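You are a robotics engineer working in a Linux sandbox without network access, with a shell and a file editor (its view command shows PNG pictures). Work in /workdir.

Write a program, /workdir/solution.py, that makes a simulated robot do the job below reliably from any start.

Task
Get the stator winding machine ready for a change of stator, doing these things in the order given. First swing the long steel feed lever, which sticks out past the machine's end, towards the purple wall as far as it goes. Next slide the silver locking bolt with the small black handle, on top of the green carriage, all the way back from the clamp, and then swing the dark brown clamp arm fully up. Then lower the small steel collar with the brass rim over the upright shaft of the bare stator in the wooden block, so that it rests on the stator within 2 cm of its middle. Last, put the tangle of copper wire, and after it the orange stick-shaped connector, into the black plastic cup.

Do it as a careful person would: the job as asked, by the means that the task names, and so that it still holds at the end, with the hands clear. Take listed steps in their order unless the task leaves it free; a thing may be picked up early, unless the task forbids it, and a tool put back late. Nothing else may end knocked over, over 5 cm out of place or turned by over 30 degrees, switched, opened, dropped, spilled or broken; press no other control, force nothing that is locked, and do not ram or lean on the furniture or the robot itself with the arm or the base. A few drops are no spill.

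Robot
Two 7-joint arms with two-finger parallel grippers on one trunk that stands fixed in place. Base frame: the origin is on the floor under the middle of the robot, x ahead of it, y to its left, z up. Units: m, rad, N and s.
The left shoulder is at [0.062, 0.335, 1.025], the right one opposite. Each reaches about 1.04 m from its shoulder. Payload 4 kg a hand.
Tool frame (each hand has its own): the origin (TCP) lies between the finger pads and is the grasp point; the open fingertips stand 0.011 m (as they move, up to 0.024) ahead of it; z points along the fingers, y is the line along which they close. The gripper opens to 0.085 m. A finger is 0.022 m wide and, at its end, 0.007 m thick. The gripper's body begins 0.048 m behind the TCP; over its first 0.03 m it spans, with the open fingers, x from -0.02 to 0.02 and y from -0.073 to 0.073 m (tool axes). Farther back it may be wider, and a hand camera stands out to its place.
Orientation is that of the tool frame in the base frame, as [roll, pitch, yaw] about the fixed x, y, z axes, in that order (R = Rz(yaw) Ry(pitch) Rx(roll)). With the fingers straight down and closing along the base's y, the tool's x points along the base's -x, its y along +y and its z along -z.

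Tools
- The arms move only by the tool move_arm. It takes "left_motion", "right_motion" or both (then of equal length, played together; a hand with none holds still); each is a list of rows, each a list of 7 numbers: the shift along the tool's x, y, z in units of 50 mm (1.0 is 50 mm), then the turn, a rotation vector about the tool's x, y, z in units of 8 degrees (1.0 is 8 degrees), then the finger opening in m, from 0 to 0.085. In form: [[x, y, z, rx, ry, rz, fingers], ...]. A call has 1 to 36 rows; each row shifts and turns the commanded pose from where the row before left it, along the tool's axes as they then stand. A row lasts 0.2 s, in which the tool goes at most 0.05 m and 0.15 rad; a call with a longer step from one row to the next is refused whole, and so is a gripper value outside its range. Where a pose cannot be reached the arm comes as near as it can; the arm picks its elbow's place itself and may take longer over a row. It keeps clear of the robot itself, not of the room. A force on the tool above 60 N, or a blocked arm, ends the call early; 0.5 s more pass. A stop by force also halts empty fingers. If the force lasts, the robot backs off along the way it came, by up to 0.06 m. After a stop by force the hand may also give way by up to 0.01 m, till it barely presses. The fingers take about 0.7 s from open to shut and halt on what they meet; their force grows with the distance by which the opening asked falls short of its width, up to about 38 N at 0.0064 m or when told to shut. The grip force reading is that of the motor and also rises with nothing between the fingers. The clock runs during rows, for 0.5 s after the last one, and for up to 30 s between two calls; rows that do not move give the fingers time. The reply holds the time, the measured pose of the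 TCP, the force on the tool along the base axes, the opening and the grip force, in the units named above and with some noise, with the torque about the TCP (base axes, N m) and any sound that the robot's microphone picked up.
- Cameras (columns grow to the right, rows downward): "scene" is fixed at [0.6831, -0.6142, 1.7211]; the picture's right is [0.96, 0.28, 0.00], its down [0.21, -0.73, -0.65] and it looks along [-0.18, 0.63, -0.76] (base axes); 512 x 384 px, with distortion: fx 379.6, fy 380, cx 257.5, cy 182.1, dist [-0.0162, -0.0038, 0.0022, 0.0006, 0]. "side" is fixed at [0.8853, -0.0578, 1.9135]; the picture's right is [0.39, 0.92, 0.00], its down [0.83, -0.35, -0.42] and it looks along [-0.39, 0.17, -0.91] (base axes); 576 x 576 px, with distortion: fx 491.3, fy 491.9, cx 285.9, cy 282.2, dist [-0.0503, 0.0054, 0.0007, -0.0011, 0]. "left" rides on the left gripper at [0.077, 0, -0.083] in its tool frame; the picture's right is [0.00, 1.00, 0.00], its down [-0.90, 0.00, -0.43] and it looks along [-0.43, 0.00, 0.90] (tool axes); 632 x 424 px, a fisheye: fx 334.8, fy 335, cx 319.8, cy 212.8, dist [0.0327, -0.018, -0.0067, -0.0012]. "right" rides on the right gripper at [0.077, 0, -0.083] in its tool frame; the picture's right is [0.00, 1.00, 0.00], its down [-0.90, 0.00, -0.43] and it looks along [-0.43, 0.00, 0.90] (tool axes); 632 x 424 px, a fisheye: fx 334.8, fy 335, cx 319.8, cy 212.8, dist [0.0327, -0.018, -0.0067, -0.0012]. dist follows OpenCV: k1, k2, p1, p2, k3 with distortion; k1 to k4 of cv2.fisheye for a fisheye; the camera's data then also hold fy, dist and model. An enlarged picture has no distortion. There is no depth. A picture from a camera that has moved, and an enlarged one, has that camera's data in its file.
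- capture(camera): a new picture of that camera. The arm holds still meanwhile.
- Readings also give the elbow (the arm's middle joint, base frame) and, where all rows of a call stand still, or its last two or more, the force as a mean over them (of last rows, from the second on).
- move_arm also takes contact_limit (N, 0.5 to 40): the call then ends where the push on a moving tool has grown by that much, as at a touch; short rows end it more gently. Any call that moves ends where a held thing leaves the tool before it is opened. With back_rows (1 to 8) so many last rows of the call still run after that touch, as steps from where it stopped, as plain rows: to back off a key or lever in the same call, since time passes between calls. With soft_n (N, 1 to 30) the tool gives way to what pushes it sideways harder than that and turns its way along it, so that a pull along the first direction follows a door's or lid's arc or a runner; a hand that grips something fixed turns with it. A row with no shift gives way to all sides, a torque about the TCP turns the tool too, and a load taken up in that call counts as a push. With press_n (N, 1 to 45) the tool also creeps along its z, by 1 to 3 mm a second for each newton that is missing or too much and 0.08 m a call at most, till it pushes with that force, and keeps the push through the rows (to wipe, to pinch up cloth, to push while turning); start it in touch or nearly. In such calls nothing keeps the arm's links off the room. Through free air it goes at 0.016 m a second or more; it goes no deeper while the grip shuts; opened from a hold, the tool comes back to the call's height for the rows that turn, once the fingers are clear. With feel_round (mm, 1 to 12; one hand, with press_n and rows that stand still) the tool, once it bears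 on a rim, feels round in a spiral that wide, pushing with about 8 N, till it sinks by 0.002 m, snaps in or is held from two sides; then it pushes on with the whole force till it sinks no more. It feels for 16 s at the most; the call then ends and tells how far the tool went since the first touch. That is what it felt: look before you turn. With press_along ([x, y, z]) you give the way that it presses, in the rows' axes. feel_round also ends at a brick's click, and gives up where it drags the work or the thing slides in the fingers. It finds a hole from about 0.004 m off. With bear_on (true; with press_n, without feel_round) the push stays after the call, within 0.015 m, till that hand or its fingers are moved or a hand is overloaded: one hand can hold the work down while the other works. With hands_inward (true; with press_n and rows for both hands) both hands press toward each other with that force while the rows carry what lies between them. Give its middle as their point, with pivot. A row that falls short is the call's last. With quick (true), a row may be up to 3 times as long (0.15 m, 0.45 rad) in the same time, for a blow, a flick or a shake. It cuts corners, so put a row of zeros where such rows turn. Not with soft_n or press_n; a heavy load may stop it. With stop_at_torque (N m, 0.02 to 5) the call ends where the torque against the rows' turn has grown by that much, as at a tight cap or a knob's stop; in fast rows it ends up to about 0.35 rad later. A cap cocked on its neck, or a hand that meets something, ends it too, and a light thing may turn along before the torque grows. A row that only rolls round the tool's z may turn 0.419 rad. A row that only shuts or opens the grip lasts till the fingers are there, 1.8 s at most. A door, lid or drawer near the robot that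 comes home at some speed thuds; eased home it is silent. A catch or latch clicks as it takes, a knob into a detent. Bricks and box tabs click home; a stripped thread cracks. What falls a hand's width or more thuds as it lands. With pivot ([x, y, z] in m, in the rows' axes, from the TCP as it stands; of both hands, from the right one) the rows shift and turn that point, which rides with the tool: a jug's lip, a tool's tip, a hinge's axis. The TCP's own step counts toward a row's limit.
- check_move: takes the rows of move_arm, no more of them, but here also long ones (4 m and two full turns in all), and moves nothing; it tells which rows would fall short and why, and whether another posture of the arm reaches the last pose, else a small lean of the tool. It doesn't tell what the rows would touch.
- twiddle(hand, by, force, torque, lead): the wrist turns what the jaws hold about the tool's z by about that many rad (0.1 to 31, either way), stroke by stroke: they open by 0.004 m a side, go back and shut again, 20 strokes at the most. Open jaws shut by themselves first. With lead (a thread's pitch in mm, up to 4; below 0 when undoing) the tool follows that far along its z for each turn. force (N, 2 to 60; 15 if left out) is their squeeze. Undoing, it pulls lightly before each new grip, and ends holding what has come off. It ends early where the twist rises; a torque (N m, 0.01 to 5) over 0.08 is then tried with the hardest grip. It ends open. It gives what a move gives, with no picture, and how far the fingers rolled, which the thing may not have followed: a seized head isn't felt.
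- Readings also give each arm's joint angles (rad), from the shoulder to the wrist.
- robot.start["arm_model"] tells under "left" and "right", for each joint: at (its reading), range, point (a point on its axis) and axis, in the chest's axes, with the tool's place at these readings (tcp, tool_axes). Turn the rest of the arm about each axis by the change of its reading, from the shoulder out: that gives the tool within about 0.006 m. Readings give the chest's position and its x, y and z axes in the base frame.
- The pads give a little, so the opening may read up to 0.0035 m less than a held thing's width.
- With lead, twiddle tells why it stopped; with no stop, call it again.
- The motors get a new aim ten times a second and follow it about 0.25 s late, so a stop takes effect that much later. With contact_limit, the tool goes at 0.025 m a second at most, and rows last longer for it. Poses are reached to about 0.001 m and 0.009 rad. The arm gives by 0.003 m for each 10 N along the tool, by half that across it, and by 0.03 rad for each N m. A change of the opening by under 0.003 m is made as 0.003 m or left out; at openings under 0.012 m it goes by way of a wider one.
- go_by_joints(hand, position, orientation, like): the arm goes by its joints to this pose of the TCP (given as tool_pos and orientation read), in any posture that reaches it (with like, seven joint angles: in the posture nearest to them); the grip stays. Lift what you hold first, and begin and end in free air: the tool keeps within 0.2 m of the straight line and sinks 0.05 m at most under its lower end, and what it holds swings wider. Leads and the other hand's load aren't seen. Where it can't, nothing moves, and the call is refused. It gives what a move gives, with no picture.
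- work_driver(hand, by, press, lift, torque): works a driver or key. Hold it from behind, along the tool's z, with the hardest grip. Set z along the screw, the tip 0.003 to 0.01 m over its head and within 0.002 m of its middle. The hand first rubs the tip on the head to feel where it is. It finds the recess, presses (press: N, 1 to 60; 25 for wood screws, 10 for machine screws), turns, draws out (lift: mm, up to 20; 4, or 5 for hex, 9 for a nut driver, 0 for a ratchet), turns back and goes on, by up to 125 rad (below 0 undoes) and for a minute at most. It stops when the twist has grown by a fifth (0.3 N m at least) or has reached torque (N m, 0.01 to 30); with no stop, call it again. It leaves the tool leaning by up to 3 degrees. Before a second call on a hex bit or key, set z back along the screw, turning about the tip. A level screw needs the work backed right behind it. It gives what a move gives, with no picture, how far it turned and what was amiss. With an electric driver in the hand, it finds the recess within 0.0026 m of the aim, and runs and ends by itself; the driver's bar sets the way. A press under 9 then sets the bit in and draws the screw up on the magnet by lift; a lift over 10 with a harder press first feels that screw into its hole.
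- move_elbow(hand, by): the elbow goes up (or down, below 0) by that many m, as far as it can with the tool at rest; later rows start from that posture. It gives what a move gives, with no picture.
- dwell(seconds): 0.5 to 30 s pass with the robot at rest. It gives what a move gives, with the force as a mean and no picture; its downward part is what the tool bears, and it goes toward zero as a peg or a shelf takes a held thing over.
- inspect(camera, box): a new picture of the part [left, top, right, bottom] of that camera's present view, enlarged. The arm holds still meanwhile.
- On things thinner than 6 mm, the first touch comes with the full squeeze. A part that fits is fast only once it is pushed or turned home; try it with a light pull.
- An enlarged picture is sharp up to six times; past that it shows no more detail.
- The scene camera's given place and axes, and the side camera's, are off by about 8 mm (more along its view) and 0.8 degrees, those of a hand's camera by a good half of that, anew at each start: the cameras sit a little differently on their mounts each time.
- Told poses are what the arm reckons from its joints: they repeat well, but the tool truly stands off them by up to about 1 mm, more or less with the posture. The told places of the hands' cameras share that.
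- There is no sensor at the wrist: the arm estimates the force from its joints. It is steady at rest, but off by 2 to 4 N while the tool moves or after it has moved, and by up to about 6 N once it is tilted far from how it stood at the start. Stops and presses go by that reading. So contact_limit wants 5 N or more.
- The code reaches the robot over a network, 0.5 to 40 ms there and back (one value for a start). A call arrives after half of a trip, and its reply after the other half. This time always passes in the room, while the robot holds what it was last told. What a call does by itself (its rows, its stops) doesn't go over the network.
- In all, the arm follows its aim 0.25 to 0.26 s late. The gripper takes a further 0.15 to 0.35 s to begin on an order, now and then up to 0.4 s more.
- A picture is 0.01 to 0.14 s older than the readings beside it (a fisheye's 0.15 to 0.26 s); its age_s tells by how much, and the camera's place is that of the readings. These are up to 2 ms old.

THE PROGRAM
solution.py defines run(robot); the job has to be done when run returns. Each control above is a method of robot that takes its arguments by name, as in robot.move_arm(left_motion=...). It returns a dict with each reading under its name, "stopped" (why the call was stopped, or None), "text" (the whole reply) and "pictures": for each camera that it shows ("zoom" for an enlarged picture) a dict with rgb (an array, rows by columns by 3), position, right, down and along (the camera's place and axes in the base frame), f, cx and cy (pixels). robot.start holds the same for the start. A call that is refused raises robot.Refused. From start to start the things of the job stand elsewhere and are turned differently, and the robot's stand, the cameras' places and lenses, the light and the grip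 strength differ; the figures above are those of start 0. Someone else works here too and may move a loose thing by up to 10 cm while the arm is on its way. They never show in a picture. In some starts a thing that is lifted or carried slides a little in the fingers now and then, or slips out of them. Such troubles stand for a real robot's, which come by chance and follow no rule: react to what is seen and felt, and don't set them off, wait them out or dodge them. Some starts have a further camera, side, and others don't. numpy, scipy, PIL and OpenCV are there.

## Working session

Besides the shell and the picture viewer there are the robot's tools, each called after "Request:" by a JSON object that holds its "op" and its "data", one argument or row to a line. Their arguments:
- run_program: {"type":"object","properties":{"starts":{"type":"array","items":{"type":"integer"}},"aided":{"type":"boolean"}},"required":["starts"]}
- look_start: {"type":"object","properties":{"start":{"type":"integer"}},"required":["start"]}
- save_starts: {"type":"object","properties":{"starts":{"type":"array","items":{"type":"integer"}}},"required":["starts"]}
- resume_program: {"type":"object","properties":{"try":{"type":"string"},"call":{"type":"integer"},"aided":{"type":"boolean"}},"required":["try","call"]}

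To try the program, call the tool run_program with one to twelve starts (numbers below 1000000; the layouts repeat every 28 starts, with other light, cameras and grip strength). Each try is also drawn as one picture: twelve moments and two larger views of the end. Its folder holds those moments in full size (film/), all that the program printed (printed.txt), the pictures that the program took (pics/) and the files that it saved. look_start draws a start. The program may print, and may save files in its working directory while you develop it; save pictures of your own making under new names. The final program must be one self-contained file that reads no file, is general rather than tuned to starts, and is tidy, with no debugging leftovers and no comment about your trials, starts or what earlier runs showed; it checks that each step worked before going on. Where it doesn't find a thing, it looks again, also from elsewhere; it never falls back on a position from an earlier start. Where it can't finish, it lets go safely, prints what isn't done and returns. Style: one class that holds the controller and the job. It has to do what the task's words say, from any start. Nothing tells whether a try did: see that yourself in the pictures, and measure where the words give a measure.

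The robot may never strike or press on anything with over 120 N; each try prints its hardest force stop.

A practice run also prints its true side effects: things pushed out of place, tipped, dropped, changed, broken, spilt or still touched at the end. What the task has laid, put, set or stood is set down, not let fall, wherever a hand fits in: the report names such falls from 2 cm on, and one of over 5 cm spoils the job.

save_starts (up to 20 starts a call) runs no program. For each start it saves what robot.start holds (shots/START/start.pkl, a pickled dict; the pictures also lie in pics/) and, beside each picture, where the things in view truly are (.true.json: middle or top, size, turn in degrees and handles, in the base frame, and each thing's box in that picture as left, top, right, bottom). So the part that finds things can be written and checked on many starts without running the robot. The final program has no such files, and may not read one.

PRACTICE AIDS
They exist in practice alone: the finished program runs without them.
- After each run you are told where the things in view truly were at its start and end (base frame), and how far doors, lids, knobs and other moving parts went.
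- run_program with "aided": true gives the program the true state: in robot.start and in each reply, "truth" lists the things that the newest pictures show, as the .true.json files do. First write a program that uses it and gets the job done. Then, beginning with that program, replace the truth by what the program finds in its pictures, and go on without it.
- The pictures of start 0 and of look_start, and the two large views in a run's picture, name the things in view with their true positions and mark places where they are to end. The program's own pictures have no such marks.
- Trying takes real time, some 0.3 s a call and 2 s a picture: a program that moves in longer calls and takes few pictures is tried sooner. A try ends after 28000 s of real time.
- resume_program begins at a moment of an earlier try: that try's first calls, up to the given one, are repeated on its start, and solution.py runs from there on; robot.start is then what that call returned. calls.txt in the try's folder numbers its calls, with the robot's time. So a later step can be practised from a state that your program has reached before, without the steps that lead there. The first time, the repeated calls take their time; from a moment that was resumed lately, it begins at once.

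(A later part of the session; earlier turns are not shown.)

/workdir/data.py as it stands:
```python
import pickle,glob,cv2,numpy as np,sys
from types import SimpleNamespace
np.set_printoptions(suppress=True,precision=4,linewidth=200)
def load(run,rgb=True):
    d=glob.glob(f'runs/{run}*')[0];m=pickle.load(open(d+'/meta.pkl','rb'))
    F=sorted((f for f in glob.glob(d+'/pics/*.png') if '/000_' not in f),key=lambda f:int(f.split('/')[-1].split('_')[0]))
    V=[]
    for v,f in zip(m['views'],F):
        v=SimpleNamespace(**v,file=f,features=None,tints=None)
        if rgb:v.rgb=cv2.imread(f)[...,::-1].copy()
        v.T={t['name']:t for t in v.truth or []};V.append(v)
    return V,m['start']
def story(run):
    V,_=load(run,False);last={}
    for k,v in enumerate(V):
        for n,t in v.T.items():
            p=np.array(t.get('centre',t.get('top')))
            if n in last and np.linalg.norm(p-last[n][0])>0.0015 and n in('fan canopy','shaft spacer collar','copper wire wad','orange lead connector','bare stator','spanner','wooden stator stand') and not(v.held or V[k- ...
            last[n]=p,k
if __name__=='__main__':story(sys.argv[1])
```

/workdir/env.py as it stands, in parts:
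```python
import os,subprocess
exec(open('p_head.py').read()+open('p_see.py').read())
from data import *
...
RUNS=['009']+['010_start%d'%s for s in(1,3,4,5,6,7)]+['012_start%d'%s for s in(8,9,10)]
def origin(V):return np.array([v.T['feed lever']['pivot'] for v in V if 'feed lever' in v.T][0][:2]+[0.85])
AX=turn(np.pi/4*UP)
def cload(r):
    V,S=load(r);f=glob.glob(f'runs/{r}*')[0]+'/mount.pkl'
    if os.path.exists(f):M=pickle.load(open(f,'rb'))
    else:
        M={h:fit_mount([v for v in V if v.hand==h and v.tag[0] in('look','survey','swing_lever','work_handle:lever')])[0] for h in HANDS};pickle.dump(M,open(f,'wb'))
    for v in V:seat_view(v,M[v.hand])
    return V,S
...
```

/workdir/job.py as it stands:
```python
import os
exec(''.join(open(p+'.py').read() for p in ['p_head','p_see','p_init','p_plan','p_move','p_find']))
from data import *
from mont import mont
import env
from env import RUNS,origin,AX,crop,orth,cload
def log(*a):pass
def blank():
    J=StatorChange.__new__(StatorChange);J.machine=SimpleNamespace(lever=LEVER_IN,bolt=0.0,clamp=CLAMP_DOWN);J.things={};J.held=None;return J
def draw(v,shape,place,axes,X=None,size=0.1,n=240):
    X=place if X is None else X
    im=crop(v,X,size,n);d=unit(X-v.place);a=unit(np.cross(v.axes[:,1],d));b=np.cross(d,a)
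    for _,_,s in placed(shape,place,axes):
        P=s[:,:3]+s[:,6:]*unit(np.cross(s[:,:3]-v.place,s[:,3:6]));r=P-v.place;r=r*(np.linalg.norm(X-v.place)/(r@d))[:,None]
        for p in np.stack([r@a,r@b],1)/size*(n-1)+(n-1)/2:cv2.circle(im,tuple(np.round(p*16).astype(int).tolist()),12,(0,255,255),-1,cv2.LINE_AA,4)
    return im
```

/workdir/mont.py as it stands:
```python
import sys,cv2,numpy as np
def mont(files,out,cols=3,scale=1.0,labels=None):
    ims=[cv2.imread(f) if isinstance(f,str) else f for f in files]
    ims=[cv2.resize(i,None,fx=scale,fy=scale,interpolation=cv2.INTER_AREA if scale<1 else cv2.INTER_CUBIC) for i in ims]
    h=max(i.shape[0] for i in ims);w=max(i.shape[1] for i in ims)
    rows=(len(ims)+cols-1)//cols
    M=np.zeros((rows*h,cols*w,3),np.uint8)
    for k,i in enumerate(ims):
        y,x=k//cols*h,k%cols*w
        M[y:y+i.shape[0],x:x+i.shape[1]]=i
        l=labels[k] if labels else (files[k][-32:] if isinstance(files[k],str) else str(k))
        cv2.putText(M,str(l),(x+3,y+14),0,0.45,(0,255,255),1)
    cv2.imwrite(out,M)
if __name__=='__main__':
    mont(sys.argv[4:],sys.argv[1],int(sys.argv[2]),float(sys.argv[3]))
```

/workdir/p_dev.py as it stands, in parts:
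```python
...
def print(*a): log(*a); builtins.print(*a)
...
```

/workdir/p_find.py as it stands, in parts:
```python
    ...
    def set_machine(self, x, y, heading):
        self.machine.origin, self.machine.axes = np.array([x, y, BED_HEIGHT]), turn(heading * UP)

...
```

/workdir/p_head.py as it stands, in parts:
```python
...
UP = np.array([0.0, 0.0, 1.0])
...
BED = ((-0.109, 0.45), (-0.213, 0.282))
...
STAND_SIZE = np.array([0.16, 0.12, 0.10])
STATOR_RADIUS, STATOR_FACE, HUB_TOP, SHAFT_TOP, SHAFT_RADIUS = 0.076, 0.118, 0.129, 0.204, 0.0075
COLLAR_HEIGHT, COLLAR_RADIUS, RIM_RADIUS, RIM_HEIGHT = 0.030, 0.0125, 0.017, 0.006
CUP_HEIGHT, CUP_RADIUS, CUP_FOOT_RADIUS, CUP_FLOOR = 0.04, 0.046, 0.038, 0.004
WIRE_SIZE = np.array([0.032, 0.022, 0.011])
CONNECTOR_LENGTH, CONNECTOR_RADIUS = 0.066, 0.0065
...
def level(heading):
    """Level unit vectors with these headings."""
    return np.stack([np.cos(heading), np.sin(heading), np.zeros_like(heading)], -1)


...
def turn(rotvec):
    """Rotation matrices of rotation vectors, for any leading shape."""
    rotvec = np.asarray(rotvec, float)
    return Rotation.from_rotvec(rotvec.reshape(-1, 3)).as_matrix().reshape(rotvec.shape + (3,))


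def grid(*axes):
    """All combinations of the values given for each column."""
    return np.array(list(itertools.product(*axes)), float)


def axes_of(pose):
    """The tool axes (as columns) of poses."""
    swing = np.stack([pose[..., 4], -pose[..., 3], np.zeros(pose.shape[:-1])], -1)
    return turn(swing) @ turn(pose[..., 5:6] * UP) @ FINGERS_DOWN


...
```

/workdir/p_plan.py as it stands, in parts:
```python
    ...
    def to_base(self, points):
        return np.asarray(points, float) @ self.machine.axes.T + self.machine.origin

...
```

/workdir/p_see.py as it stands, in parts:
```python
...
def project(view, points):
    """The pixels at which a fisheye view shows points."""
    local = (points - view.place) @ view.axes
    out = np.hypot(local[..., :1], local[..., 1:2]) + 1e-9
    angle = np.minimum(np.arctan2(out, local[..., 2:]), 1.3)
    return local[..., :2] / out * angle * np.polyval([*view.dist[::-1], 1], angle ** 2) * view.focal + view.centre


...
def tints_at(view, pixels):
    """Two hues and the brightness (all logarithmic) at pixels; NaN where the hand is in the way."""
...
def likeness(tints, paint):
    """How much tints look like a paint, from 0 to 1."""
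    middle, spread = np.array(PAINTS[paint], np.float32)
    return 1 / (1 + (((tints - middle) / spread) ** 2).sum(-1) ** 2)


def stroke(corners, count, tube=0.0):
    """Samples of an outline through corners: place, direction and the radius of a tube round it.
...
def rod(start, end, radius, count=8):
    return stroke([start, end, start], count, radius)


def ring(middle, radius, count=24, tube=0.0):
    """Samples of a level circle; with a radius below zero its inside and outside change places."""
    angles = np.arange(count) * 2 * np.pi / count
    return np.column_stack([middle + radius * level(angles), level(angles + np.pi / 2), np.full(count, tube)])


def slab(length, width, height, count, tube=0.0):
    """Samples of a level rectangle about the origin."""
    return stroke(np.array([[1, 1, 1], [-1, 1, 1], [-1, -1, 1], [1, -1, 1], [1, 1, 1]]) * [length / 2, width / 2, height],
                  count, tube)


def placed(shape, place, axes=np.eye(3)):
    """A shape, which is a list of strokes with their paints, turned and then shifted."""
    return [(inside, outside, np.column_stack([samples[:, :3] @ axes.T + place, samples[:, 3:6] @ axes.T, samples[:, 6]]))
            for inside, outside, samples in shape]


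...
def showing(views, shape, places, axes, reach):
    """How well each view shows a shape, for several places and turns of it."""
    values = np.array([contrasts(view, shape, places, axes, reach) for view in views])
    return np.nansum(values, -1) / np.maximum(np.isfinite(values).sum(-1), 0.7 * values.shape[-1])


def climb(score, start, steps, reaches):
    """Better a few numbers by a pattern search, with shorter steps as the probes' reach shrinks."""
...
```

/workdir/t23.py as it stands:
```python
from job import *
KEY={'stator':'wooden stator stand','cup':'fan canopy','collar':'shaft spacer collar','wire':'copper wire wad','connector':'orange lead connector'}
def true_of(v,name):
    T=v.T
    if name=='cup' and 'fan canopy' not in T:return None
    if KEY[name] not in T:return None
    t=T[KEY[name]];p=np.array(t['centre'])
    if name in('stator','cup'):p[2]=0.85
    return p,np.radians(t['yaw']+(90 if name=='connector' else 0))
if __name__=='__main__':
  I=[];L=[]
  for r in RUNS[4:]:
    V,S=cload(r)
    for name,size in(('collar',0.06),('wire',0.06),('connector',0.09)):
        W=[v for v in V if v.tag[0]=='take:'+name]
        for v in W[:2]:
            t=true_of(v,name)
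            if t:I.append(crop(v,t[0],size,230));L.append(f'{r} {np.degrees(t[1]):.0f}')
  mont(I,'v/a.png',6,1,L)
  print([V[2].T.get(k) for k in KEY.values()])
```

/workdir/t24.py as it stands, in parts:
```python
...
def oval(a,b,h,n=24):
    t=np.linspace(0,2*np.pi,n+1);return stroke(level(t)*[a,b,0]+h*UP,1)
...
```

```bash
cd /workdir && python3 - <<'E'
s=open('p_see.py').read()
s=s.replace('''def slab(''','''def oval(length, width, height):
    return stroke(level(np.linspace(0, 2 * np.pi, 25)) * [length / 2, width / 2, 0] + height * UP, 1)


def slab(''')
s+='''

def collar_shape():
    top, rim = (COLLAR_HEIGHT / 2 - 0.0008) * UP, (RIM_HEIGHT - COLLAR_HEIGHT / 2) * UP
    return [("brass", None, ring(rim, RIM_RADIUS)), (None, "green", ring(rim, RIM_RADIUS + 0.0005)),
            ("white", None, np.vstack([ring(top, 0.012), ring(top, -0.0075)]))]


def stator_shape():
    face = STATOR_FACE * UP
    return [("brown", None, ring(face, STATOR_RADIUS, 40)),
            ("white", None, np.vstack([ring(face + 0.002 * UP, 0.0538, 37), ring(face + 0.002 * UP, -0.0348, 37)])),
            (None, None, np.vstack([ring(SHAFT_TOP * UP, SHAFT_RADIUS, 16), ring(SHAFT_TOP * UP, 0.004, 16),
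                                    slab(*STAND_SIZE, 8), slab(*STAND_SIZE[:2], 0, 6)]))]


def cup_shape():
    rim = ring(CUP_HEIGHT * UP, CUP_RADIUS + 0.0007, 36)
    return [("black", None, rim), (None, "green", rim)]


def wire_shape():
    return placed([("copper", None, oval(0.0244, 0.0164, 0.002)), (None, "green", oval(0.0296, 0.019, 0.0015))],
                  0, turn(-0.4 * UP))


def connector_shape():
    ends = [stroke([[x, -y, 0], [x, y, 0]], 4) for x, y in ((0.0325, 0.005), (-0.0225, -0.005))]
    return [("orange", None, np.vstack([rod([-0.021, 0, 0], [0.031, 0, 0], 0.006, 12), *ends])),
            ("black", None, rod([-0.032, 0, 0], [-0.024, 0, 0], 0.0033, 3))]


def kind(shape, middle, paint, paint_height, size, headings, enough):
    """What is known of a loose thing: its outline about a point at some height over its support,
    its paint and where that shows, the headings that look different, and the least convincing fit."""
    return SimpleNamespace(shape=shape, middle=middle, paint=paint, paint_height=paint_height, size=size,
                           headings=np.radians(headings), enough=enough)


KINDS = {
    "stator": kind(stator_shape(), 0.0, "brown", STATOR_FACE, 0.04, range(0, 180, 10), 0.2),
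    "cup": kind(cup_shape(), 0.0, "black", 0.03, 0.025, [0], 0.2),
    "collar": kind(collar_shape(), COLLAR_HEIGHT / 2, "brass", RIM_HEIGHT, 0.011, [0], 0.2),
    "wire": kind(wire_shape(), WIRE_SIZE[2] / 2, "copper", 0.007, 0.007, range(0, 180, 20), 0.2),
    "connector": kind(connector_shape(), CONNECTOR_RADIUS, "orange", CONNECTOR_RADIUS, 0.009, range(0, 360, 15), 0.2),
}
'''
open('p_see.py','w').write(s)
E
cat >> p_find.py <<'E'

    def fit_thing(self, views, name, near, span):
        """The best fit of a loose thing within some span of a place, at the height of that place."""
        known = KINDS[name]

        def score(options, reach):
            each = showing(views, known.shape, options[:, :3], turn(options[:, 3:] * UP), reach)
            return np.sort(each, 0)[len(views) // 2 - 1:].mean(0) if len(views) > 2 else each.mean(0)

        step = 0.002 + 0.1 * known.size
        offsets = np.arange(-(span // step), span // step + 1) * step
        options = grid(near[0] + offsets, near[1] + offsets, near[2:], known.headings)
        coarse = step * views[0].focal[0] / np.mean([np.linalg.norm(view.place - near) for view in views]) + 2
        steps = np.array([step / 2, step / 2, 0, 0.12 * (len(known.headings) > 1)])
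        best = climb(score, options[np.argmax(score(options, coarse))], steps, (0.7 * coarse, 3, 2, 2))
        return SimpleNamespace(place=best[:3], heading=best[3], quality=score(best[None], 2.5)[0])

    def paint_spots(self, views, name, support, count):
        """Places over the bed, at the level of a support, where the views agree on a thing's paint."""
        known, step = KINDS[name], 0.003
        u, v = np.meshgrid(*[np.arange(low - 0.02, high + 0.02, step) for low, high in BED])
        points = self.to_base(np.stack([u, v, np.full_like(u, support + known.paint_height)], -1))
        paints = np.array([likeness(tints_at(view, project(view, points)), known.paint) for view in views])
        paint = np.nansum(paints, 0) / (np.isfinite(paints).sum(0) + 0.5)
        blobs = ndimage.gaussian_filter(paint, known.size / step) - ndimage.gaussian_filter(paint, 2 * known.size / step)
        peaks = blobs == ndimage.maximum_filter(blobs, 5)
        return points[peaks][np.argsort(-blobs[peaks])[:count]] + (known.middle - known.paint_height) * UP
E
cat > t25.py <<'E'
from job import *
from t23 import true_of
import time
for name in sys.argv[1:]:
  print(name)
  for r in RUNS:
    V,S=cload(r);o=origin(V);J=blank();J.set_machine(*o[:2],np.pi/4)
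    W=[v for v in V if v.tag[0]=='look' and v.tag[1]=='survey'] or V[:10]
    if name in('collar','wire','cup'):W=[v for v in W if v.hand=='left']
    if name=='connector':W=[v for v in W if v.hand=='right']
    p,h=[true_of(v,name) for v in W if true_of(v,name)][0];t=time.time()
    P=J.paint_spots(W,name,0,6 if name!='stator' else 3)
    F=[J.fit_thing(W,name,x,0.6*KINDS[name].size) for x in P]
    k=np.argmin([np.linalg.norm(f.place-p) for f in F]);f=F[k];per=np.pi if name!='connector' else 2*np.pi
    print(r,len(W),'rank',k,'spot',((P[k]-p)*1000).round(0),'err',((f.place-p)*1000).round(1)[:2],'%.0f'%np.degrees((f.heading-h+per/2)%per-per/2),'q %.2f'%f.quality,'false',[round(g.quality,2) for g in F if np.linalg.norm(g.place-p)>0.02],'%.1fs'%(time.time()-t))
E
python3 t25.py stator cup collar wire connector
```

```text
stator
009 10 rank 0 spot [11.  3.  0.] err [-0.1 -0.1] 0 q 0.45 false [np.float64(0.15), np.float64(0.12)] 10.3s
010_start1 10 rank 0 spot [17.  8.  0.] err [-0.9  1.1] 0 q 0.45 false [np.float64(0.12), np.float64(0.12)] 8.4s
010_start3 10 rank 0 spot [18.  9.  0.] err [0.5 0.6] -71 q 0.42 false [np.float64(0.09), np.float64(0.2)] 9.5s
010_start4 10 rank 0 spot [18. -1.  0.] err [-0.8  0.2] 0 q 0.45 false [np.float64(0.13), np.float64(0.1)] 8.2s
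010_start5 10 rank 0 spot [14.  1.  0.] err [-0.6  0.1] 72 q 0.38 false [np.float64(0.1), np.float64(0.12)] 8.8s
010_start6 10 rank 0 spot [10.  1.  0.] err [-0.6 -0.6] 0 q 0.44 false [np.float64(0.11), np.float64(0.09)] 8.0s
010_start7 10 rank 0 spot [18. 10.  0.] err [-0.2  1.3] 0 q 0.44 false [np.float64(0.12), np.float64(0.1)] 8.0s
012_start8 10 rank 1 spot [21.  4.  0.] err [0.3 0.4] -0 q 0.48 false [np.float64(0.13), np.float64(0.18)] 9.5s
012_start9 10 rank 0 spot [12. -1.  0.] err [ 0.4 -0.1] 0 q 0.45 false [np.float64(0.11), np.float64(0.21)] 9.2s
012_start10 10 rank 0 spot [9. 0. 0.] err [-0.6  0.2] -51 q 0.41 false [np.float64(0.11), np.float64(0.19)] 8.0s
cup
009 5 rank 0 spot [-0.  3.  0.] err [ 0.3 -1.6] 45 q 0.51 false [np.float64(0.18), np.float64(0.1), np.float64(0.08), np.float64(0.05), np.float64(0.06)] 0.7s
010_start1 5 rank 0 spot [2. 5. 0.] err [-0.2  1.4] 49 q 0.50 false [np.float64(0.13), np.float64(0.09), np.float64(0.09), np.float64(0.05), np.float64(0.07)] 0.7s
010_start3 5 rank 0 spot [ 2. -0.  0.] err [ 0.5 -1.1] 45 q 0.58 false [np.float64(0.11), np.float64(0.09), np.float64(0.07), np.float64(0.07), np.float64(0.05)] 0.6s
010_start4 5 rank 0 spot [ 1. -0.  0.] err [ 0.1 -0.2] 45 q 0.52 false [np.float64(0.13), np.float64(0.07), np.float64(0.06), np.float64(0.08), np.float64(0.06)] 0.8s
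010_start5 5 rank 0 spot [-2.  0.  0.] err [ 0.7 -0.3] 45 q 0.64 false [np.float64(0.09), np.float64(0.08), np.float64(0.15), np.float64(0.08), np.float64(0.04)] 0.7s
010_start6 5 rank 0 spot [-1. -2.  0.] err [-1.7 -1.8] 45 q 0.52 false [np.float64(0.11), np.float64(0.07), np.float64(0.07), np.float64(0.06), np.float64(0.06)] 0.7s
010_start7 5 rank 0 spot [0. 2. 0.] err [ 0.7 -0. ] 45 q 0.57 false [np.float64(0.13), np.float64(0.1), np.float64(0.09), np.float64(0.08), np.float64(0.05)] 0.8s
012_start8 5 rank 0 spot [ 1. -1.  0.] err [ 1.1 -1.1] 45 q 0.63 false [np.float64(0.11), np.float64(0.06), np.float64(0.07), np.float64(0.07), np.float64(0.06)] 0.7s
012_start9 5 rank 0 spot [-1.  2.  0.] err [0.5 0.2] 45 q 0.60 false [np.float64(0.13), np.float64(0.07), np.float64(0.07), np.float64(0.04), np.float64(0.05)] 0.8s
012_start10 5 rank 0 spot [ 0. -1.  0.] err [-0.7 -0.2] 45 q 0.70 false [np.float64(0.08), np.float64(0.09), np.float64(0.13), np.float64(0.07), np.float64(0.03)] 0.8s
collar
009 5 rank 0 spot [-7. -5.  0.] err [-0.2 -0. ] 45 q 0.59 false [np.float64(0.11), np.float64(0.07), np.float64(0.07), np.float64(0.07), np.float64(0.04)] 0.5s
010_start1 5 rank 0 spot [-9.  4.  0.] err [0.6 2.2] 45 q 0.74 false [np.float64(0.09), np.float64(0.1), np.float64(0.12), np.float64(0.03), np.float64(0.1)] 0.5s
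010_start3 5 rank 0 spot [-5.  6.  0.] err [-0.1  0.2] 61 q 0.76 false [np.float64(0.11), np.float64(0.13), np.float64(0.05), np.float64(0.05), np.float64(0.14)] 0.8s
010_start4 5 rank 1 spot [-7.  2.  0.] err [0.6 1.5] 45 q 0.64 false [np.float64(0.09), np.float64(0.09), np.float64(0.06), np.float64(0.04), np.float64(0.05)] 0.9s
010_start5 5 rank 0 spot [-6. -1.  0.] err [0.1 0.3] 45 q 0.68 false [np.float64(0.07), np.float64(0.12), np.float64(0.09), np.float64(0.04), np.float64(0.03)] 1.0s
010_start6 5 rank 0 spot [-8. -3.  0.] err [-1.5 -1.1] 45 q 0.63 false [np.float64(0.08), np.float64(0.12), np.float64(0.16), np.float64(0.07), np.float64(0.04)] 1.0s
010_start7 5 rank 0 spot [-9. -3.  0.] err [0.  1.4] 45 q 0.69 false [np.float64(0.07), np.float64(0.12), np.float64(0.08), np.float64(0.08), np.float64(0.04)] 1.0s
012_start8 5 rank 1 spot [-6. -1.  0.] err [ 0.8 -0.5] 45 q 0.74 false [np.float64(0.12), np.float64(0.12), np.float64(0.11), np.float64(0.03), np.float64(0.05)] 1.1s
012_start9 5 rank 0 spot [-6. -1.  0.] err [1. 1.] 45 q 0.72 false [np.float64(0.09), np.float64(0.11), np.float64(0.06), np.float64(0.06), np.float64(0.05)] 0.9s
012_start10 5 rank 0 spot [-7.  2.  0.] err [-1.   0.9] 24 q 0.75 false [np.float64(0.08), np.float64(0.12), np.float64(0.04), np.float64(0.04), np.float64(0.15)] 0.5s
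wire
009 5 rank 0 spot [-0. -4.  1.] err [ 0.5 -3.3] -4 q 0.83 false [np.float64(0.43), np.float64(0.51), np.float64(0.09), np.float64(0.1), np.float64(0.06)] 0.8s
010_start1 5 rank 0 spot [-0. -1.  1.] err [ 0.4 -1.8] -8 q 0.75 false [np.float64(0.14), np.float64(0.19), np.float64(0.17), np.float64(0.19), np.float64(0.14)] 1.0s
010_start3 5 rank 0 spot [-0. -3.  1.] err [ 1.2 -3.1] -4 q 0.84 false [np.float64(0.15), np.float64(0.18), np.float64(0.15), np.float64(0.22), np.float64(0.09)] 1.0s
010_start4 5 rank 0 spot [-0. -2.  1.] err [ 1.1 -1.1] -7 q 0.70 false [np.float64(0.12), np.float64(0.12), np.float64(0.13), np.float64(0.07), np.float64(0.2)] 1.1s
010_start5 5 rank 0 spot [ 2. -1.  1.] err [ 0.7 -1.5] -3 q 0.89 false [np.float64(0.15), np.float64(0.13), np.float64(0.42), np.float64(0.16), np.float64(0.27)] 1.0s
010_start6 5 rank 0 spot [ 1. -0.  1.] err [ 1.  -0.2] 0 q 0.88 false [np.float64(0.11), np.float64(0.1), np.float64(0.15), np.float64(0.15), np.float64(0.15)] 0.9s
010_start7 5 rank 0 spot [-2. -4.  1.] err [-1.5 -1.8] 1 q 0.81 false [np.float64(0.45), np.float64(0.37), np.float64(0.14), np.float64(0.05), np.float64(0.11)] 0.6s
012_start8 5 rank 0 spot [-1.  0.  1.] err [-1.8 -0. ] 4 q 0.84 false [np.float64(0.13), np.float64(0.15), np.float64(0.2), np.float64(0.16), np.float64(0.08)] 0.6s
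012_start9 5 rank 0 spot [ 2. -1.  1.] err [ 0.9 -0.3] -4 q 0.87 false [np.float64(0.16), np.float64(0.16), np.float64(0.13), np.float64(0.19), np.float64(0.18)] 0.7s
012_start10 5 rank 0 spot [ 0. -2.  1.] err [ 0.1 -2. ] -4 q 0.86 false [np.float64(0.11), np.float64(0.18), np.float64(0.17), np.float64(0.11), np.float64(0.15)] 0.6s
connector
009 5 rank 1 spot [-4. -3.  0.] err [-0.1  0.4] 0 q 0.61 false [np.float64(0.06), np.float64(0.05), np.float64(0.05), np.float64(0.06)] 0.9s
010_start1 5 rank 0 spot [13. 14.  0.] err [6.5 8. ] -179 q 0.66 false [np.float64(0.07), np.float64(0.05), np.float64(0.05), np.float64(0.08), np.float64(0.05)] 1.0s
010_start3 5 rank 0 spot [11.  7.  0.] err [7.4 6. ] -180 q 0.62 false [np.float64(0.09), np.float64(0.07), np.float64(0.09), np.float64(0.12), np.float64(0.1)] 0.8s
010_start4 5 rank 0 spot [9. 9. 0.] err [5.9 6.1] -179 q 0.57 false [np.float64(0.09), np.float64(0.1), np.float64(0.08), np.float64(0.06), np.float64(0.1)] 0.6s
010_start5 5 rank 0 spot [11. 11.  0.] err [6.  6.9] -180 q 0.68 false [np.float64(0.07), np.float64(0.06), np.float64(0.07), np.float64(0.08), np.float64(0.08)] 0.6s
010_start6 5 rank 2 spot [-2. -6.  0.] err [ 0.3 -0.8] 0 q 0.60 false [np.float64(0.13), np.float64(0.14), np.float64(0.11), np.float64(0.14)] 1.1s
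010_start7 5 rank 0 spot [11. 11.  0.] err [6.7 8.6] -180 q 0.52 false [np.float64(0.07), np.float64(0.06), np.float64(0.04), np.float64(0.04), np.float64(0.04)] 0.9s
012_start8 5 rank 0 spot [13. 14.  0.] err [7.9 7.1] -180 q 0.60 false [np.float64(0.05), np.float64(0.06), np.float64(0.03), np.float64(0.05), np.float64(0.05)] 1.0s
012_start9 5 rank 0 spot [13. 15.  0.] err [7.  6.8] -180 q 0.63 false [np.float64(0.05), np.float64(0.08), np.float64(0.07), np.float64(0.04), np.float64(0.06)] 0.9s
012_start10 5 rank 0 spot [11. 12.  0.] err [5.5 7. ] -180 q 0.68 false [np.float64(0.07), np.float64(0.06), np.float64(0.04), np.float64(0.06), np.float64(0.04)] 1.0s
```

```bash
cd /workdir && python3 - <<'E'
from job import *
from t23 import true_of
V,S=cload('010_start6');o=origin(V)
ks=[k for k,v in enumerate(V) if 'connector' in ' '.join(v.tag)]
for k in ks:
    t=true_of(V[k],'connector');print(k,V[k].hand,V[k].tag[:2],t and ((t[0]-o)@AX,np.degrees(t[1])))
mont([V[k].rgb[...,::-1] for k in ks[:6]],'v/a.png',3,0.75,ks)
E
tail -12 runs/010_start6/log.txt; cat runs/011_start6/log.txt | tail -30
```

```text
33 right ['take:connector', 'put_in_cup:connector'] (array([-0.0877,  0.0665,  0.006 ]), np.float64(45.0))
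34 right ['take:connector', 'put_in_cup:connector'] (array([-0.0071,  0.0919,  0.006 ]), np.float64(45.0))
  [1] t135 l n1 [0.8176, 0.2256, 1.0279] F[-0.3, -4.0, -2.6] o0.018 g1.5 q[-0.2, 1.0, 0.1, 1.5, -2.1, 1.3, 1.1]   
0.005 [-0.8535  0.3711  2.8987] [-3.  -2.6 -2.6] [0.003 0.004 0.   ] [-0.155, 0.958, 0.096, 1.471, -2.066, 1.257, 1.054] None
  [2] t136 l n1 [0.8176, 0.2256, 1.0292] F[-1.0, -2.4, -11.0] o0.0187 g5.3 q[-0.2, 1.0, 0.1, 1.5, -2.1, 1.2, 1.0]   
0.010 [-0.8535  0.3711  4.1987] [ -2.4  -1.  -11. ] [0.01  0.007 0.002] [-0.154, 0.951, 0.098, 1.473, -2.061, 1.248, 1.044] None
  [3] t136 l n1 [0.8177, 0.2253, 1.0301] F[1.5, -3.1, -14.7] o0.0194 g7.0 q[-0.2, 0.9, 0.1, 1.5, -2.1, 1.2, 1.0]   
0.015 [-0.995   0.0883  5.0987] [ -1.1  -3.3 -14.7] [0.014 0.011 0.002] [-0.154, 0.948, 0.098, 1.473, -2.059, 1.246, 1.037] None
  [4] t137 l n1 [0.8178, 0.2253, 1.0301] F[1.8, -2.3, -14.6] o0.0194 g7.4 q[-0.2, 0.9, 0.1, 1.5, -2.1, 1.2, 1.0]   
0.020 [-0.9242  0.0176  5.0987] [ -0.4  -2.9 -14.6] [0.016 0.016 0.003] [-0.154, 0.946, 0.098, 1.473, -2.058, 1.243, 1.031] None
  [5] t138 l n1 [0.8178, 0.2253, 1.0302] F[4.8, -2.5, -15.1] o0.0194 g7.4 q[-0.2, 0.9, 0.1, 1.5, -2.1, 1.2, 1.0]   
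0.025 [-0.9242  0.0176  5.1987] [  1.6  -5.2 -15.1] [0.017 0.021 0.002] [-0.154, 0.946, 0.098, 1.475, -2.056, 1.241, 1.025] None
  [6] t138 l n1 [0.8179, 0.2253, 1.0302] F[4.4, -1.5, -15.5] o0.0194 g7.3 q[-0.2, 0.9, 0.1, 1.5, -2.1, 1.2, 1.0]   
0.030 [-0.8535 -0.0532  5.1987] [  2.1  -4.2 -15.5] [0.019 0.025 0.002] [-0.154, 0.944, 0.098, 1.475, -2.054, 1.237, 1.019] None
  [7] t140 l n1 [0.8178, 0.2256, 1.0291] F[1.5, -3.5, -9.3] o0.0187 g3.9 q[-0.2, 0.9, 0.1, 1.5, -2.1, 1.2, 1.0] stopped in row 1 (left hand): the arm was blocked (hand on something outsid  
0.035 [-0.7121  0.2297  4.0987] [-1.4 -3.5 -9.3] [0.023 0.03  0.005] [-0.155, 0.944, 0.093, 1.475, -2.053, 1.232, 1.016] stopped in row 1 (left hand): the arm was blocked (hand on something outside); the commanded pose is now the measured onetail: cannot open 'runs/010_start6/log.txt' for reading: No such file or directory
```

View /workdir/v/a.png

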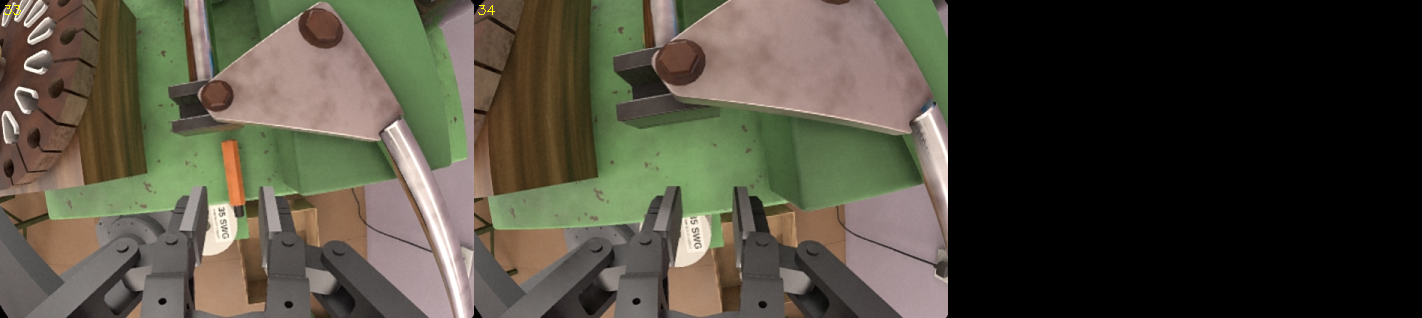

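```bash
cd /workdir && cat > t26.py <<'E'
from job import *
from t23 import true_of
def fit(v,shape,p,side,steps,reaches=(5,3,2,1.2,1.2),prior=0):
    def score(o,reach):return showing([v],shape,o[:,:3],turn(o[:,3:]*side),reach)[0]
    b=climb(score,np.r_[p,0],np.array(steps),reaches);return b,score(b[None],2)[0]
I=[];L=[]
top=(COLLAR_HEIGHT/2-0.0008)*UP;rim=(RIM_HEIGHT-COLLAR_HEIGHT/2)*UP
sh=[("white",None,np.vstack([ring(0*top,0.012,48),ring(0*top,-0.0075,48)])),(None,None,ring(0*top,0.0072,48)),("brass",None,ring(rim-top,RIM_RADIUS,48))]
shaft=[(None,None,np.vstack([ring(0*top,0.0075,32),ring(0*top,0.004,32)]))]
for r in RUNS:
    V,S=cload(r);W=[v for v in V if v.tag[0] in('take:collar','fit_collar')]
    if len(W)<6:continue
    p,_=true_of(W[1],'collar');A=axes_of(W[2].tool);print(r,'tilt',np.linalg.norm(W[2].tool[3:5]).round(2))
    b,q=fit(W[2],sh,p+top,A[:,1],[.001,.001,0,0]);c=(b[:3]-W[2].tool[:3])@A;print('   closed on bed',(c*1000).round(1),'%.2f'%q,end=' ')
    for v in W[2:6]:
        A=axes_of(v.tool);e=v.tool[:3]+A@c
        b,q=fit(v,sh,e,A[:,1],[.001,.001,.001,0.04]);d=(b[:3]-e)*1000
        print('|',np.r_[d@level(v.tool[5]),d@A[:,1],d[2],np.degrees(b[3])].round(1),'%.2f'%q,end=' ')
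        if v is W[4] or v is W[3]:I.append(draw(v,sh,b[:3],turn(b[3]*A[:,1]),None,0.05,280));L.append(r)
    v=W[4];s=true_of(v,'stator')[0]+SHAFT_TOP*UP;b,q=fit(v,shaft,s,UP,[.001,.001,0,0]);print('\n   shaft',((b[:3]-s)*1000).round(1),'%.2f'%q,end=' ')
    I.append(draw(v,shaft,b[:3],np.eye(3),None,0.05,280));L.append(r)
    v=W[5];A=axes_of(v.tool);print('seated collar by tool - shaft',((v.tool[:3]+A@c-b[:3])*1000).round(1))
mont(I[:20],'v/a.png',5,1,L)
E
python3 t26.py
```

```text
009 tilt 0.43
   closed on bed [ 1.6 -0.4 10.7] 0.33 | [ 0.3  0.3 -1.6 -2.4] 0.36 | [ 1.4 -0.2  1.6 -3.7] 0.36 | [ 1.8  0.1  4.4 -4.7] 0.35 | [ 1.  -0.1  0.8 -3. ] 0.34 
   shaft [0. 0. 0.] 0.00 seated collar by tool - shaft [-35.1  21.1  49.8]
010_start1 tilt 0.44
   closed on bed [-27.8  -1.8  80.8] 0.12 | [-0.8 -1.3  0.5  9. ] 0.14 | [-1.  -3.9  0.8  7.6] 0.16 | [-0.6 -3.3  3.8 13. ] 0.16 | [-2.7  2.1 -1.9 -6. ] 0.27 
   shaft [-1.1 -0.6  0. ] 0.57 seated collar by tool - shaft [  5.5   0.6 -38.8]
010_start3 tilt 0.44
   closed on bed [-37.6   3.7  76. ] 0.15 | [-4.9 -0.7  5.2 14.8] 0.19 | [-4.2 -5.  -0.1 10.7] 0.15 | [  5.4  -5.9  -2.2 -13.3] 0.14 | [ -1.4  -1.2  -5.6 -19.9] 0.13 
   shaft [-0.3  0.   0. ] 0.52 seated collar by tool - shaft [ -8.5   2.9 -38.6]
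010_start4 tilt 0.52
   closed on bed [-39.2   4.   84.8] 0.13 | [-3.7 -2.5  1.9 10.3] 0.19 | [-4.5 -1.   0.1 13.6] 0.28 | [-2.  -1.9  7.7  7.4] 0.19 | [ 0.8 -3.6 -0.8 -3.3] 0.34 
   shaft [-0.1 -1.1  0. ] 0.59 seated collar by tool - shaft [ -0.8  -2.9 -38.3]
010_start5 tilt 0.52
   closed on bed [-42.3  -2.8  82.9] 0.16 | [-0.4  0.  -1.1  7.9] 0.23 | [ 1.  -0.9  5.1  8.3] 0.27 | [1.4 0.7 0.9 5.7] 0.19 | [ 3.8  2.9 -0.9 -3.3] 0.40 
   shaft [-0.1  0.6  0. ] 0.59 seated collar by tool - shaft [ -0.8   3.8 -38.2]
010_start6 tilt 0.52
   closed on bed [-39.1   0.6  84.8] 0.13 | [-4.  -1.5  5.4  9.7] 0.18 | [-2.  -1.5 -0.2  9.7] 0.20 | [-2.1 -0.5  1.1  5.6] 0.20 | [-3.2 -1.5 -5.4 -0.4] 0.22 
   shaft [-0.5 -1.   0. ] 0.42 seated collar by tool - shaft [ 1.8 -1.3 38.3]
010_start7 tilt 0.53
   closed on bed [-41.3  -2.9  83.6] 0.14 | [-2.5  0.6  7.   8.7] 0.20 | [-3.2 -1.8  1.7  9.2] 0.29 | [-1.9  2.   2.3 11.7] 0.19 | [ 2.7  3.1  1.7 -3.6] 0.42 
   shaft [0.1 0.1 0. ] 0.54 seated collar by tool - shaft [  0.2   3.8 -38.7]
012_start8 tilt 0.52
   closed on bed [ 0.8  0.3 11.9] 0.46 | [ 0.3  0.2  0.9 -0.9] 0.47 | [ 1.3 -0.4  5.7 -2.9] 0.44 | [ 0.3 -0.9  0.8 -1.9] 0.36 | [ 1.1 -0.3 -3.8 -2.9] 0.27 
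   shaft [0.6 0.1 0. ] 0.64 seated collar by tool - shaft [ -0.6  -0.8 -46.9]
012_start9 tilt 0.53
   closed on bed [ 0.4  0.3 14.6] 0.40 | [ 0.8 -0.2  3.6 -2.3] 0.41 | [ 1.2 -0.1  6.1 -3.7] 0.43 | [ 0.9 -0.7  4.6 -1.7] 0.40 | [ 1.9 -0.2  7.8  2.1] 0.42 
   shaft [0.8 0.6 0. ] 0.65 seated collar by tool - shaft [ 1.5 -1.2 25.2]
012_start10 tilt 0.52
   closed on bed [2.3 0.6 7.3] 0.40 | [ 1.5  0.1  5.1 -4. ] 0.46 | [ 1.2 -0.2  3.7 -1.9] 0.43 | [ 0.6 -0.4  2.6 -1.9] 0.36 | [ 0.7 -0.1 -2.9 -2.7] 0.25 
   shaft [ 0.3 -0.6  0. ] 0.65 seated collar by tool - shaft [  0.1  -0.6 -47.3]
```

View /workdir/v/a.png

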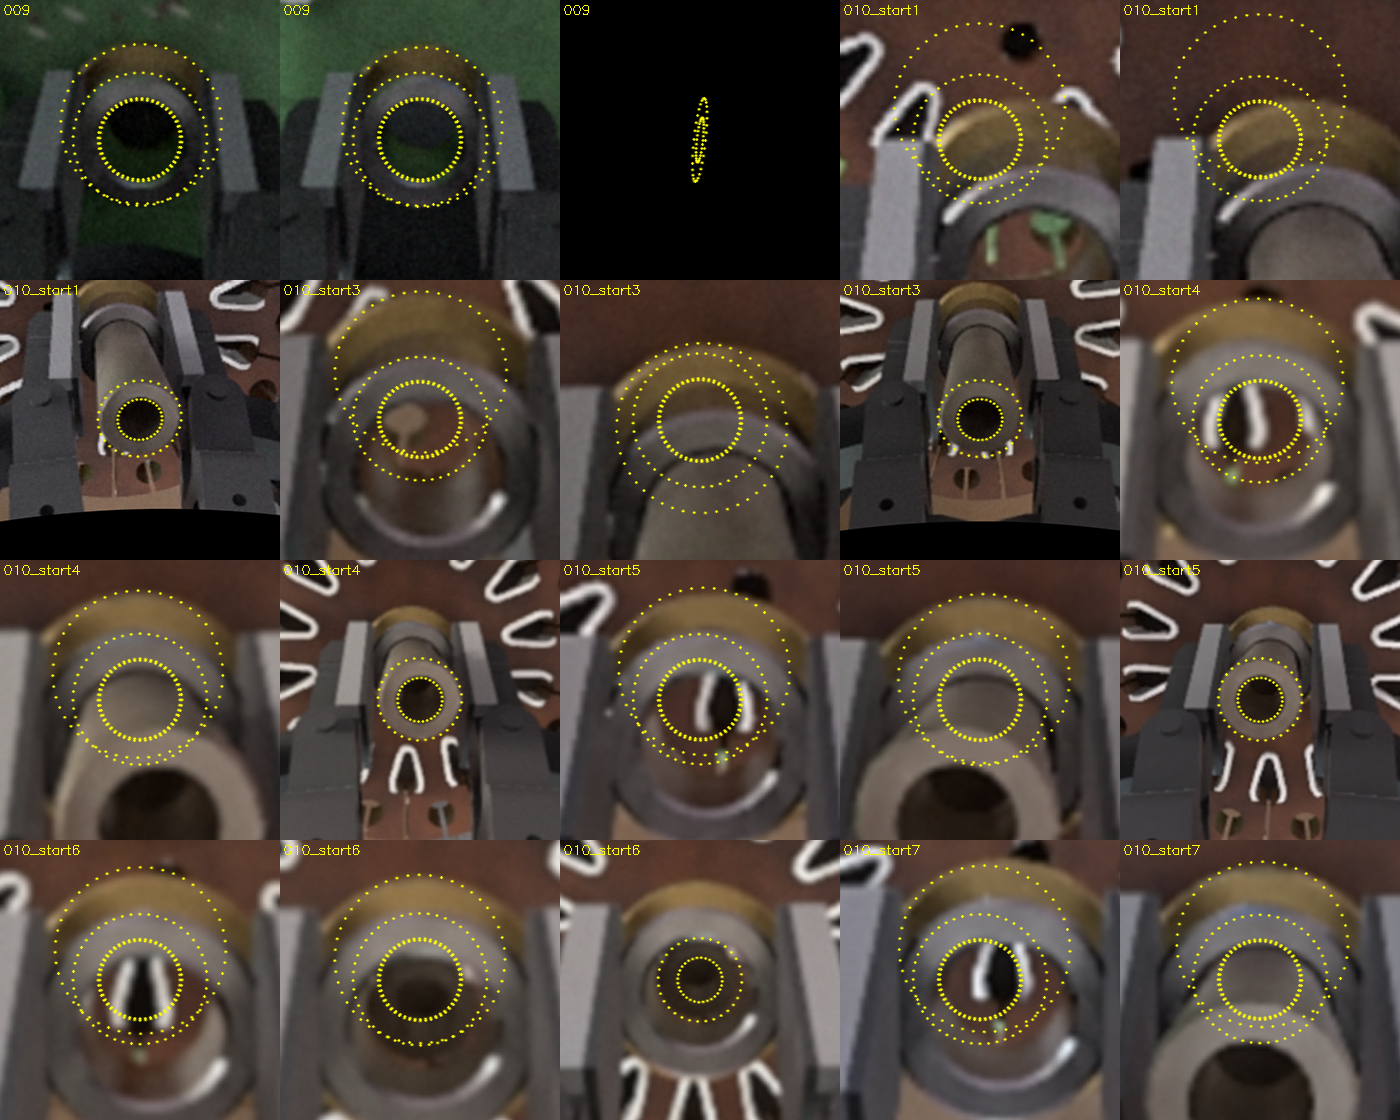

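```bash
cd /workdir && for f in e5.py e6.py e7.py e8.py; do echo "## $f"; cat $f; done; cat t2.py; head -c 1800 runs/022_start10/log.txt
```

```text
## e5.py

def run(robot):
    j=Aided(Spy(robot));j.state=robot.dwell(seconds=0.5)
    j.machine=SimpleNamespace(origin=np.array([0.682,-0.117,0.85]),axes=turn(np.pi/4*UP),lever=LEVER_OUT,bolt=BOLT_TRAVEL,clamp=CLAMP_DOWN)
    h='left';j.grip[h]=0.017
    def P(du,dw,roll=0.):
        return pose_of(j.to_base(clamp_peg(CLAMP_DOWN)+[du,0,dw]),j.machine.axes@turn(np.array([0,-1,0])*(CLAMP_DOWN+roll-np.pi/2))@leaning(-np.pi/2,np.pi/2))
    for trial in range(2):
        for d in np.arange(0.005,0.046,0.005):
            g=P(-0.15*d,d);j.move(h,[g],pushing=True)
            m=j.measured(h);F=np.array(j.state['left_ft_force'])@j.machine.axes
            print('%.3f'%d,(j.to_machine(m[:3])-clamp_peg(CLAMP_DOWN))*1000,np.round(F,1),np.round(Rotation.from_matrix(j.machine.axes.T@axes_of(m)@axes_of(g).T@j.machine.axes).as_rotvec(),3),j.state['left_joint angles'],j.state['stopped'])
            if m[2]-1.025>0.012 or j.state['stopped']:return
        j.move(h,[P(0,0)])
        j.state=robot.move_elbow(hand=h,by=-0.25);print(j.state['left_elbow'],j.state['left_joint angles']);j.aim[h]=j.measured(h)
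## e6.py
def run(robot):
    j=Aided(Spy(robot));j.state=robot.dwell(seconds=0.5)
    j.machine=SimpleNamespace(origin=np.array([0.7525,-0.117,0.85]),axes=turn(np.pi/4*UP),lever=LEVER_OUT,bolt=BOLT_TRAVEL,clamp=CLAMP_DOWN)
    h='left'
    def P(du,dw,roll=0.,lift=0.):
        return pose_of(j.to_base(clamp_peg(CLAMP_DOWN)+[du,0,dw]),j.machine.axes@turn(np.array([0,-1,0])*(CLAMP_DOWN+roll))@leaning(-np.pi/2,np.pi/2+lift,-np.pi/2))
    def show(t):
        m=j.measured(h);F=np.array(j.state['left_ft_force'])@j.machine.axes
        j.robot.capture(camera='left');T=j.robot.truth.get('shaft clamp',{})
        print(t,j.state['time_s'],np.round((j.to_machine(m[:3])-clamp_peg(CLAMP_DOWN))*1000,1),np.round(F,1),j.state['left_opening'],T['now'],np.round(j.state['left_joint angles'],2),j.state.get('heard'),str(j.state['stopped'])[:60])
    j.fingers(h,0)
    for g,quick in (((-0.012,0.034,0.4,0.03),False),((-0.012,0.034,0.4,0.03),True),((-0.02,0.045,0.42,0.05),True),((-0.02,0.06,0.42,0.07),True)):
        j.move(h,[P(0,0)]);show('low')
        j.move(h,[P(*g)],step=0.1,pushing=True,quick=quick);show(g)
        if j.measured(h)[2]-1.025>0.012:return
## e7.py
def run(robot):
    j=Aided(Spy(robot));j.state=robot.dwell(seconds=0.5)
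    j.machine=SimpleNamespace(origin=np.array([0.682,-0.117,0.85]),axes=turn(np.pi/4*UP),lever=LEVER_OUT,bolt=BOLT_TRAVEL,clamp=CLAMP_DOWN)
    h='left';j.grip[h]=0.017
    def P(du,dw,roll=0.):
        return pose_of(j.to_base(clamp_peg(CLAMP_DOWN)+[du,0,dw]),j.machine.axes@turn(np.array([0,-1,0])*(CLAMP_DOWN+roll))@leaning(-np.pi/2,np.pi/2,-np.pi/2))
    def go(*a):
        j.move(h,[P(*a)],pushing=True)
        m=j.measured(h);F=np.array(j.state['left_ft_force'])@j.machine.axes
        j.robot.capture(camera='left');T=j.robot.truth.get('shaft clamp',{})
        print(np.round(a,3),np.round((j.to_machine(m[:3])-clamp_peg(CLAMP_DOWN))*1000,1),np.round(F,1),j.state['left_opening'],[v for k,v in T.items() if k in('at','turned','angle','now','turned_to','degrees')] or T,j.state.get('heard'),str(j.state['stopped'])[:60])
        return m[2]-1.025>0.014
    go(0,0)
    for d in np.arange(0.010,0.032,0.002):
        if go(-0.15*d,d):return
## e8.py
def run(robot):
    j=Aided(Spy(robot));j.find_machine();h='left'
    j.change_posture(h,j.rest_pose(h),ELBOW_UP);j.change_posture('right',j.rest_pose('right'),ELBOW_UP)
    j.look(h,j.to_base([0.14,0.2,0.05]),1);j.refresh()
    def W():
        j.snap(h);j.refresh();t=j.robot.truth['copper wire wad'];return np.round(j.to_machine(np.array(t['centre']))*1000,1),t['yaw']-45,t['tilt']
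    w=j.things['wire'];print(W())
    ax=j.machine.axes@leaning(-np.pi/2,0.0)
    j.fingers(h,0)
    for extra in (0.0,0.001,0.002):
        w=j.things['wire']
        g=pose_of(np.array([*w.place[:2],0.85+0.011+finger_tip(0.0)]),ax)
        j.travel(h,shifted(g,0.06*UP),('wire',));j.move(h,[shifted(g,0.01*UP)]);j.move(h,[shifted(g,-0.006*UP)],contact_limit=5)
        print('at',(j.measured(h)-g)[:3],j.state['left_ft_force'],str(j.state['stopped'])[:40])
        a=shifted(j.aim[h],-extra*UP)
        j.move(h,[a,shifted(a,-0.01*j.machine.axes[:,0])],step=0.004);print(j.state['left_ft_force'],(j.measured(h)-g)[:3])
        j.move(h,[shifted(j.aim[h],0.03*UP)]);print(W())
import pickle,time,sys
src=open('p_head.py').read()+'''
class W:
    def __init__(self,start):
        self.arms={}
        for hand in HANDS:
            m=start['arm_model'][hand];j=np.array(m['point'])
            d=lambda a,b:np.linalg.norm(np.subtract(a,b))
            self.arms[hand]=SimpleNamespace(shoulder=j[1]+start['chest position'],upper=d(j[3],j[1]),fore=d(j[5],j[3]),wrist=d(m['tcp'],j[5]),bend_limit=m['range'][5][1])
'''+open('p_plan.py').read()
exec(src)
from truth_tab import truth
np.set_printoptions(suppress=True,precision=3,linewidth=200)
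def world(s):
    T=truth(s)
    if 'fan canopy' not in T:T['fan canopy']={'centre':T['canopy black']['top']}
    w=W(pickle.load(open(f'shots/{s}/start.pkl','rb')))
    w.machine=SimpleNamespace(origin=np.array(T['feed lever']['pivot'][:2]+[0.85]),axes=turn(np.pi/4*UP),lever=LEVER_OUT,bolt=BOLT_TRAVEL,clamp=CLAMP_UP)
    th=lambda n,z=None,dy=0:SimpleNamespace(place=np.array(T[n]['centre'][:2]+[z or T[n]['centre'][2]]),heading=np.radians(T[n].get('yaw',0)+dy))
    w.things=dict(stator=th('wooden stator stand',0.85),cup=th('fan canopy',0.85),collar=th('shaft spacer collar'),wire=th('copper wire wad'),connector=th('orange lead connector',0.8565,90))
    return w
if __name__=='__main__':
  for s in range(28):
    w=world(s);out=f'{s:2d}';t=time.time()
    for name in('collar','wire','connector'):
        for hand in HANDS:
            g=w.plan_grasp(hand,name)
            if not g:continue
            p=g.way[0];A=axes_of(p);out+=f' | {name[:4]} {hand[0]} h{wrap(p[5]-np.pi/4)*57.3:.0f} t{np.linalg.norm(p[3:5])*57.3:.0f} z{p[2]*1e3-850:.0f} g{g.gap*1e3:.0f}'
            if name!='collar':
                D=w.plan_drop(hand,name,A,(w.things[name].place-p[:3])@A,level(w.things[name].heading),g.opening-0.011)
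                out+=f' -> g{D.gap*1e3:.0f} t{np.linalg.norm(D.way[0][3:5])*57.3:.0f}' if D else ' -> none'
        if name=='collar':del w.things['collar']
    print(out,'%.1fs'%(time.time()-t),flush=True)
  [1] t150 l n3 [0.8898, 0.2258, 1.0252] F[-6.7, -2.9, 1.8] o0.012 g21.2 q[-0.6, 1.5, -1.4, 1.1, -0.4, 0.3, 0.5]   
  [2] t151 l n1 [0.8898, 0.2258, 1.0254] F[-5.4, -4.2, 0.2] o0.012 g22.4 q[-0.6, 1.5, -1.4, 1.1, -0.4, 0.3, 0.5]   
low 150.7 [ 0.5 -0.7  0.4] [-6.8  0.8  0.2] 0.012 -0.0 [-0.63  1.51 -1.41  1.11 -0.45  0.34  0.49] None None
  [4] t153 l n5 [0.8886, 0.2244, 1.025] F[-2.3, -2.7, 0.0] o0.012 g21.8 q[-0.6, 1.5, -1.5, 1.1, -0.3, 0.3, 0.7] stopped in row 5 (left hand): the arm was blocked (hand on something outsid  
(-0.012, 0.034, 0.4, 0.03) 152.8 [-1.3 -0.8 -0. ] [-3.5 -0.3  0. ] 0.012 0.3 [-0.64  1.54 -1.47  1.13 -0.3   0.29  0.74] None stopped in row 5 (left hand): the arm was blocked (hand on s
  [6] t154 l n4 [0.8891, 0.2256, 1.0252] F[-2.8, -3.6, -0.6] o0.012 g21.8 q[-0.6, 1.5, -1.4, 1.1, -0.4, 0.3, 0.5]   
low 154.1 [-0.1 -0.3  0.2] [-4.5 -0.6 -0.6] 0.012 -0.0 [-0.63  1.52 -1.42  1.11 -0.44  0.34  0.5 ] None None
  [8] t155 l n1 [0.8879, 0.2244, 1.0248] F[-2.4, -2.7, -4.7] o0.012 g21.8 q[-0.6, 1.5, -1.5, 1.1, -0.3, 0.3, 0.7] stopped in row 1 (left hand): the arm was blocked (hand on something outsid click 
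(-0.012, 0.034, 0.4, 0.03) 155.4 [-1.8 -0.3 -0.2] [-3.6 -0.2 -4.7] 0.012 0.5 [-0.64  1.54 -1.47  1.14 -0.3   0.3   0.74] click stopped in row 1 (left hand): the arm was blocked (hand on s
  [10] t157 l n4 [0.8888, 0.2253, 1.0253] F[-1.8, -3.0, -4.1] o0.012 g22.0 q[-0.6, 1.5, -1.4, 1.1, -0.4, 0.3, 0.5]   
low 156.9 [-0.6 -0.3  0.3] [-3.4 -0.8 -4.1] 0.012 0.2 [-0.64  1.52 -1.42  1.12 -0.45  0.33  0.5 ] None None
  [12] t158 l n2 [0.8871, 0.2241, 1.0245] F[-2.4, -2.7, -5.6] o0.012 g21.8 q[-0.6, 1.6, -1.5, 1.1, -0.3, 0.3, 0.8] stopped in row 2 (left hand): the arm was blocked (hand on something outsid  
(-0.02, 0.045, 0.42, 0.05) 158.4 [-2.6  0.  -0.5] [-
```

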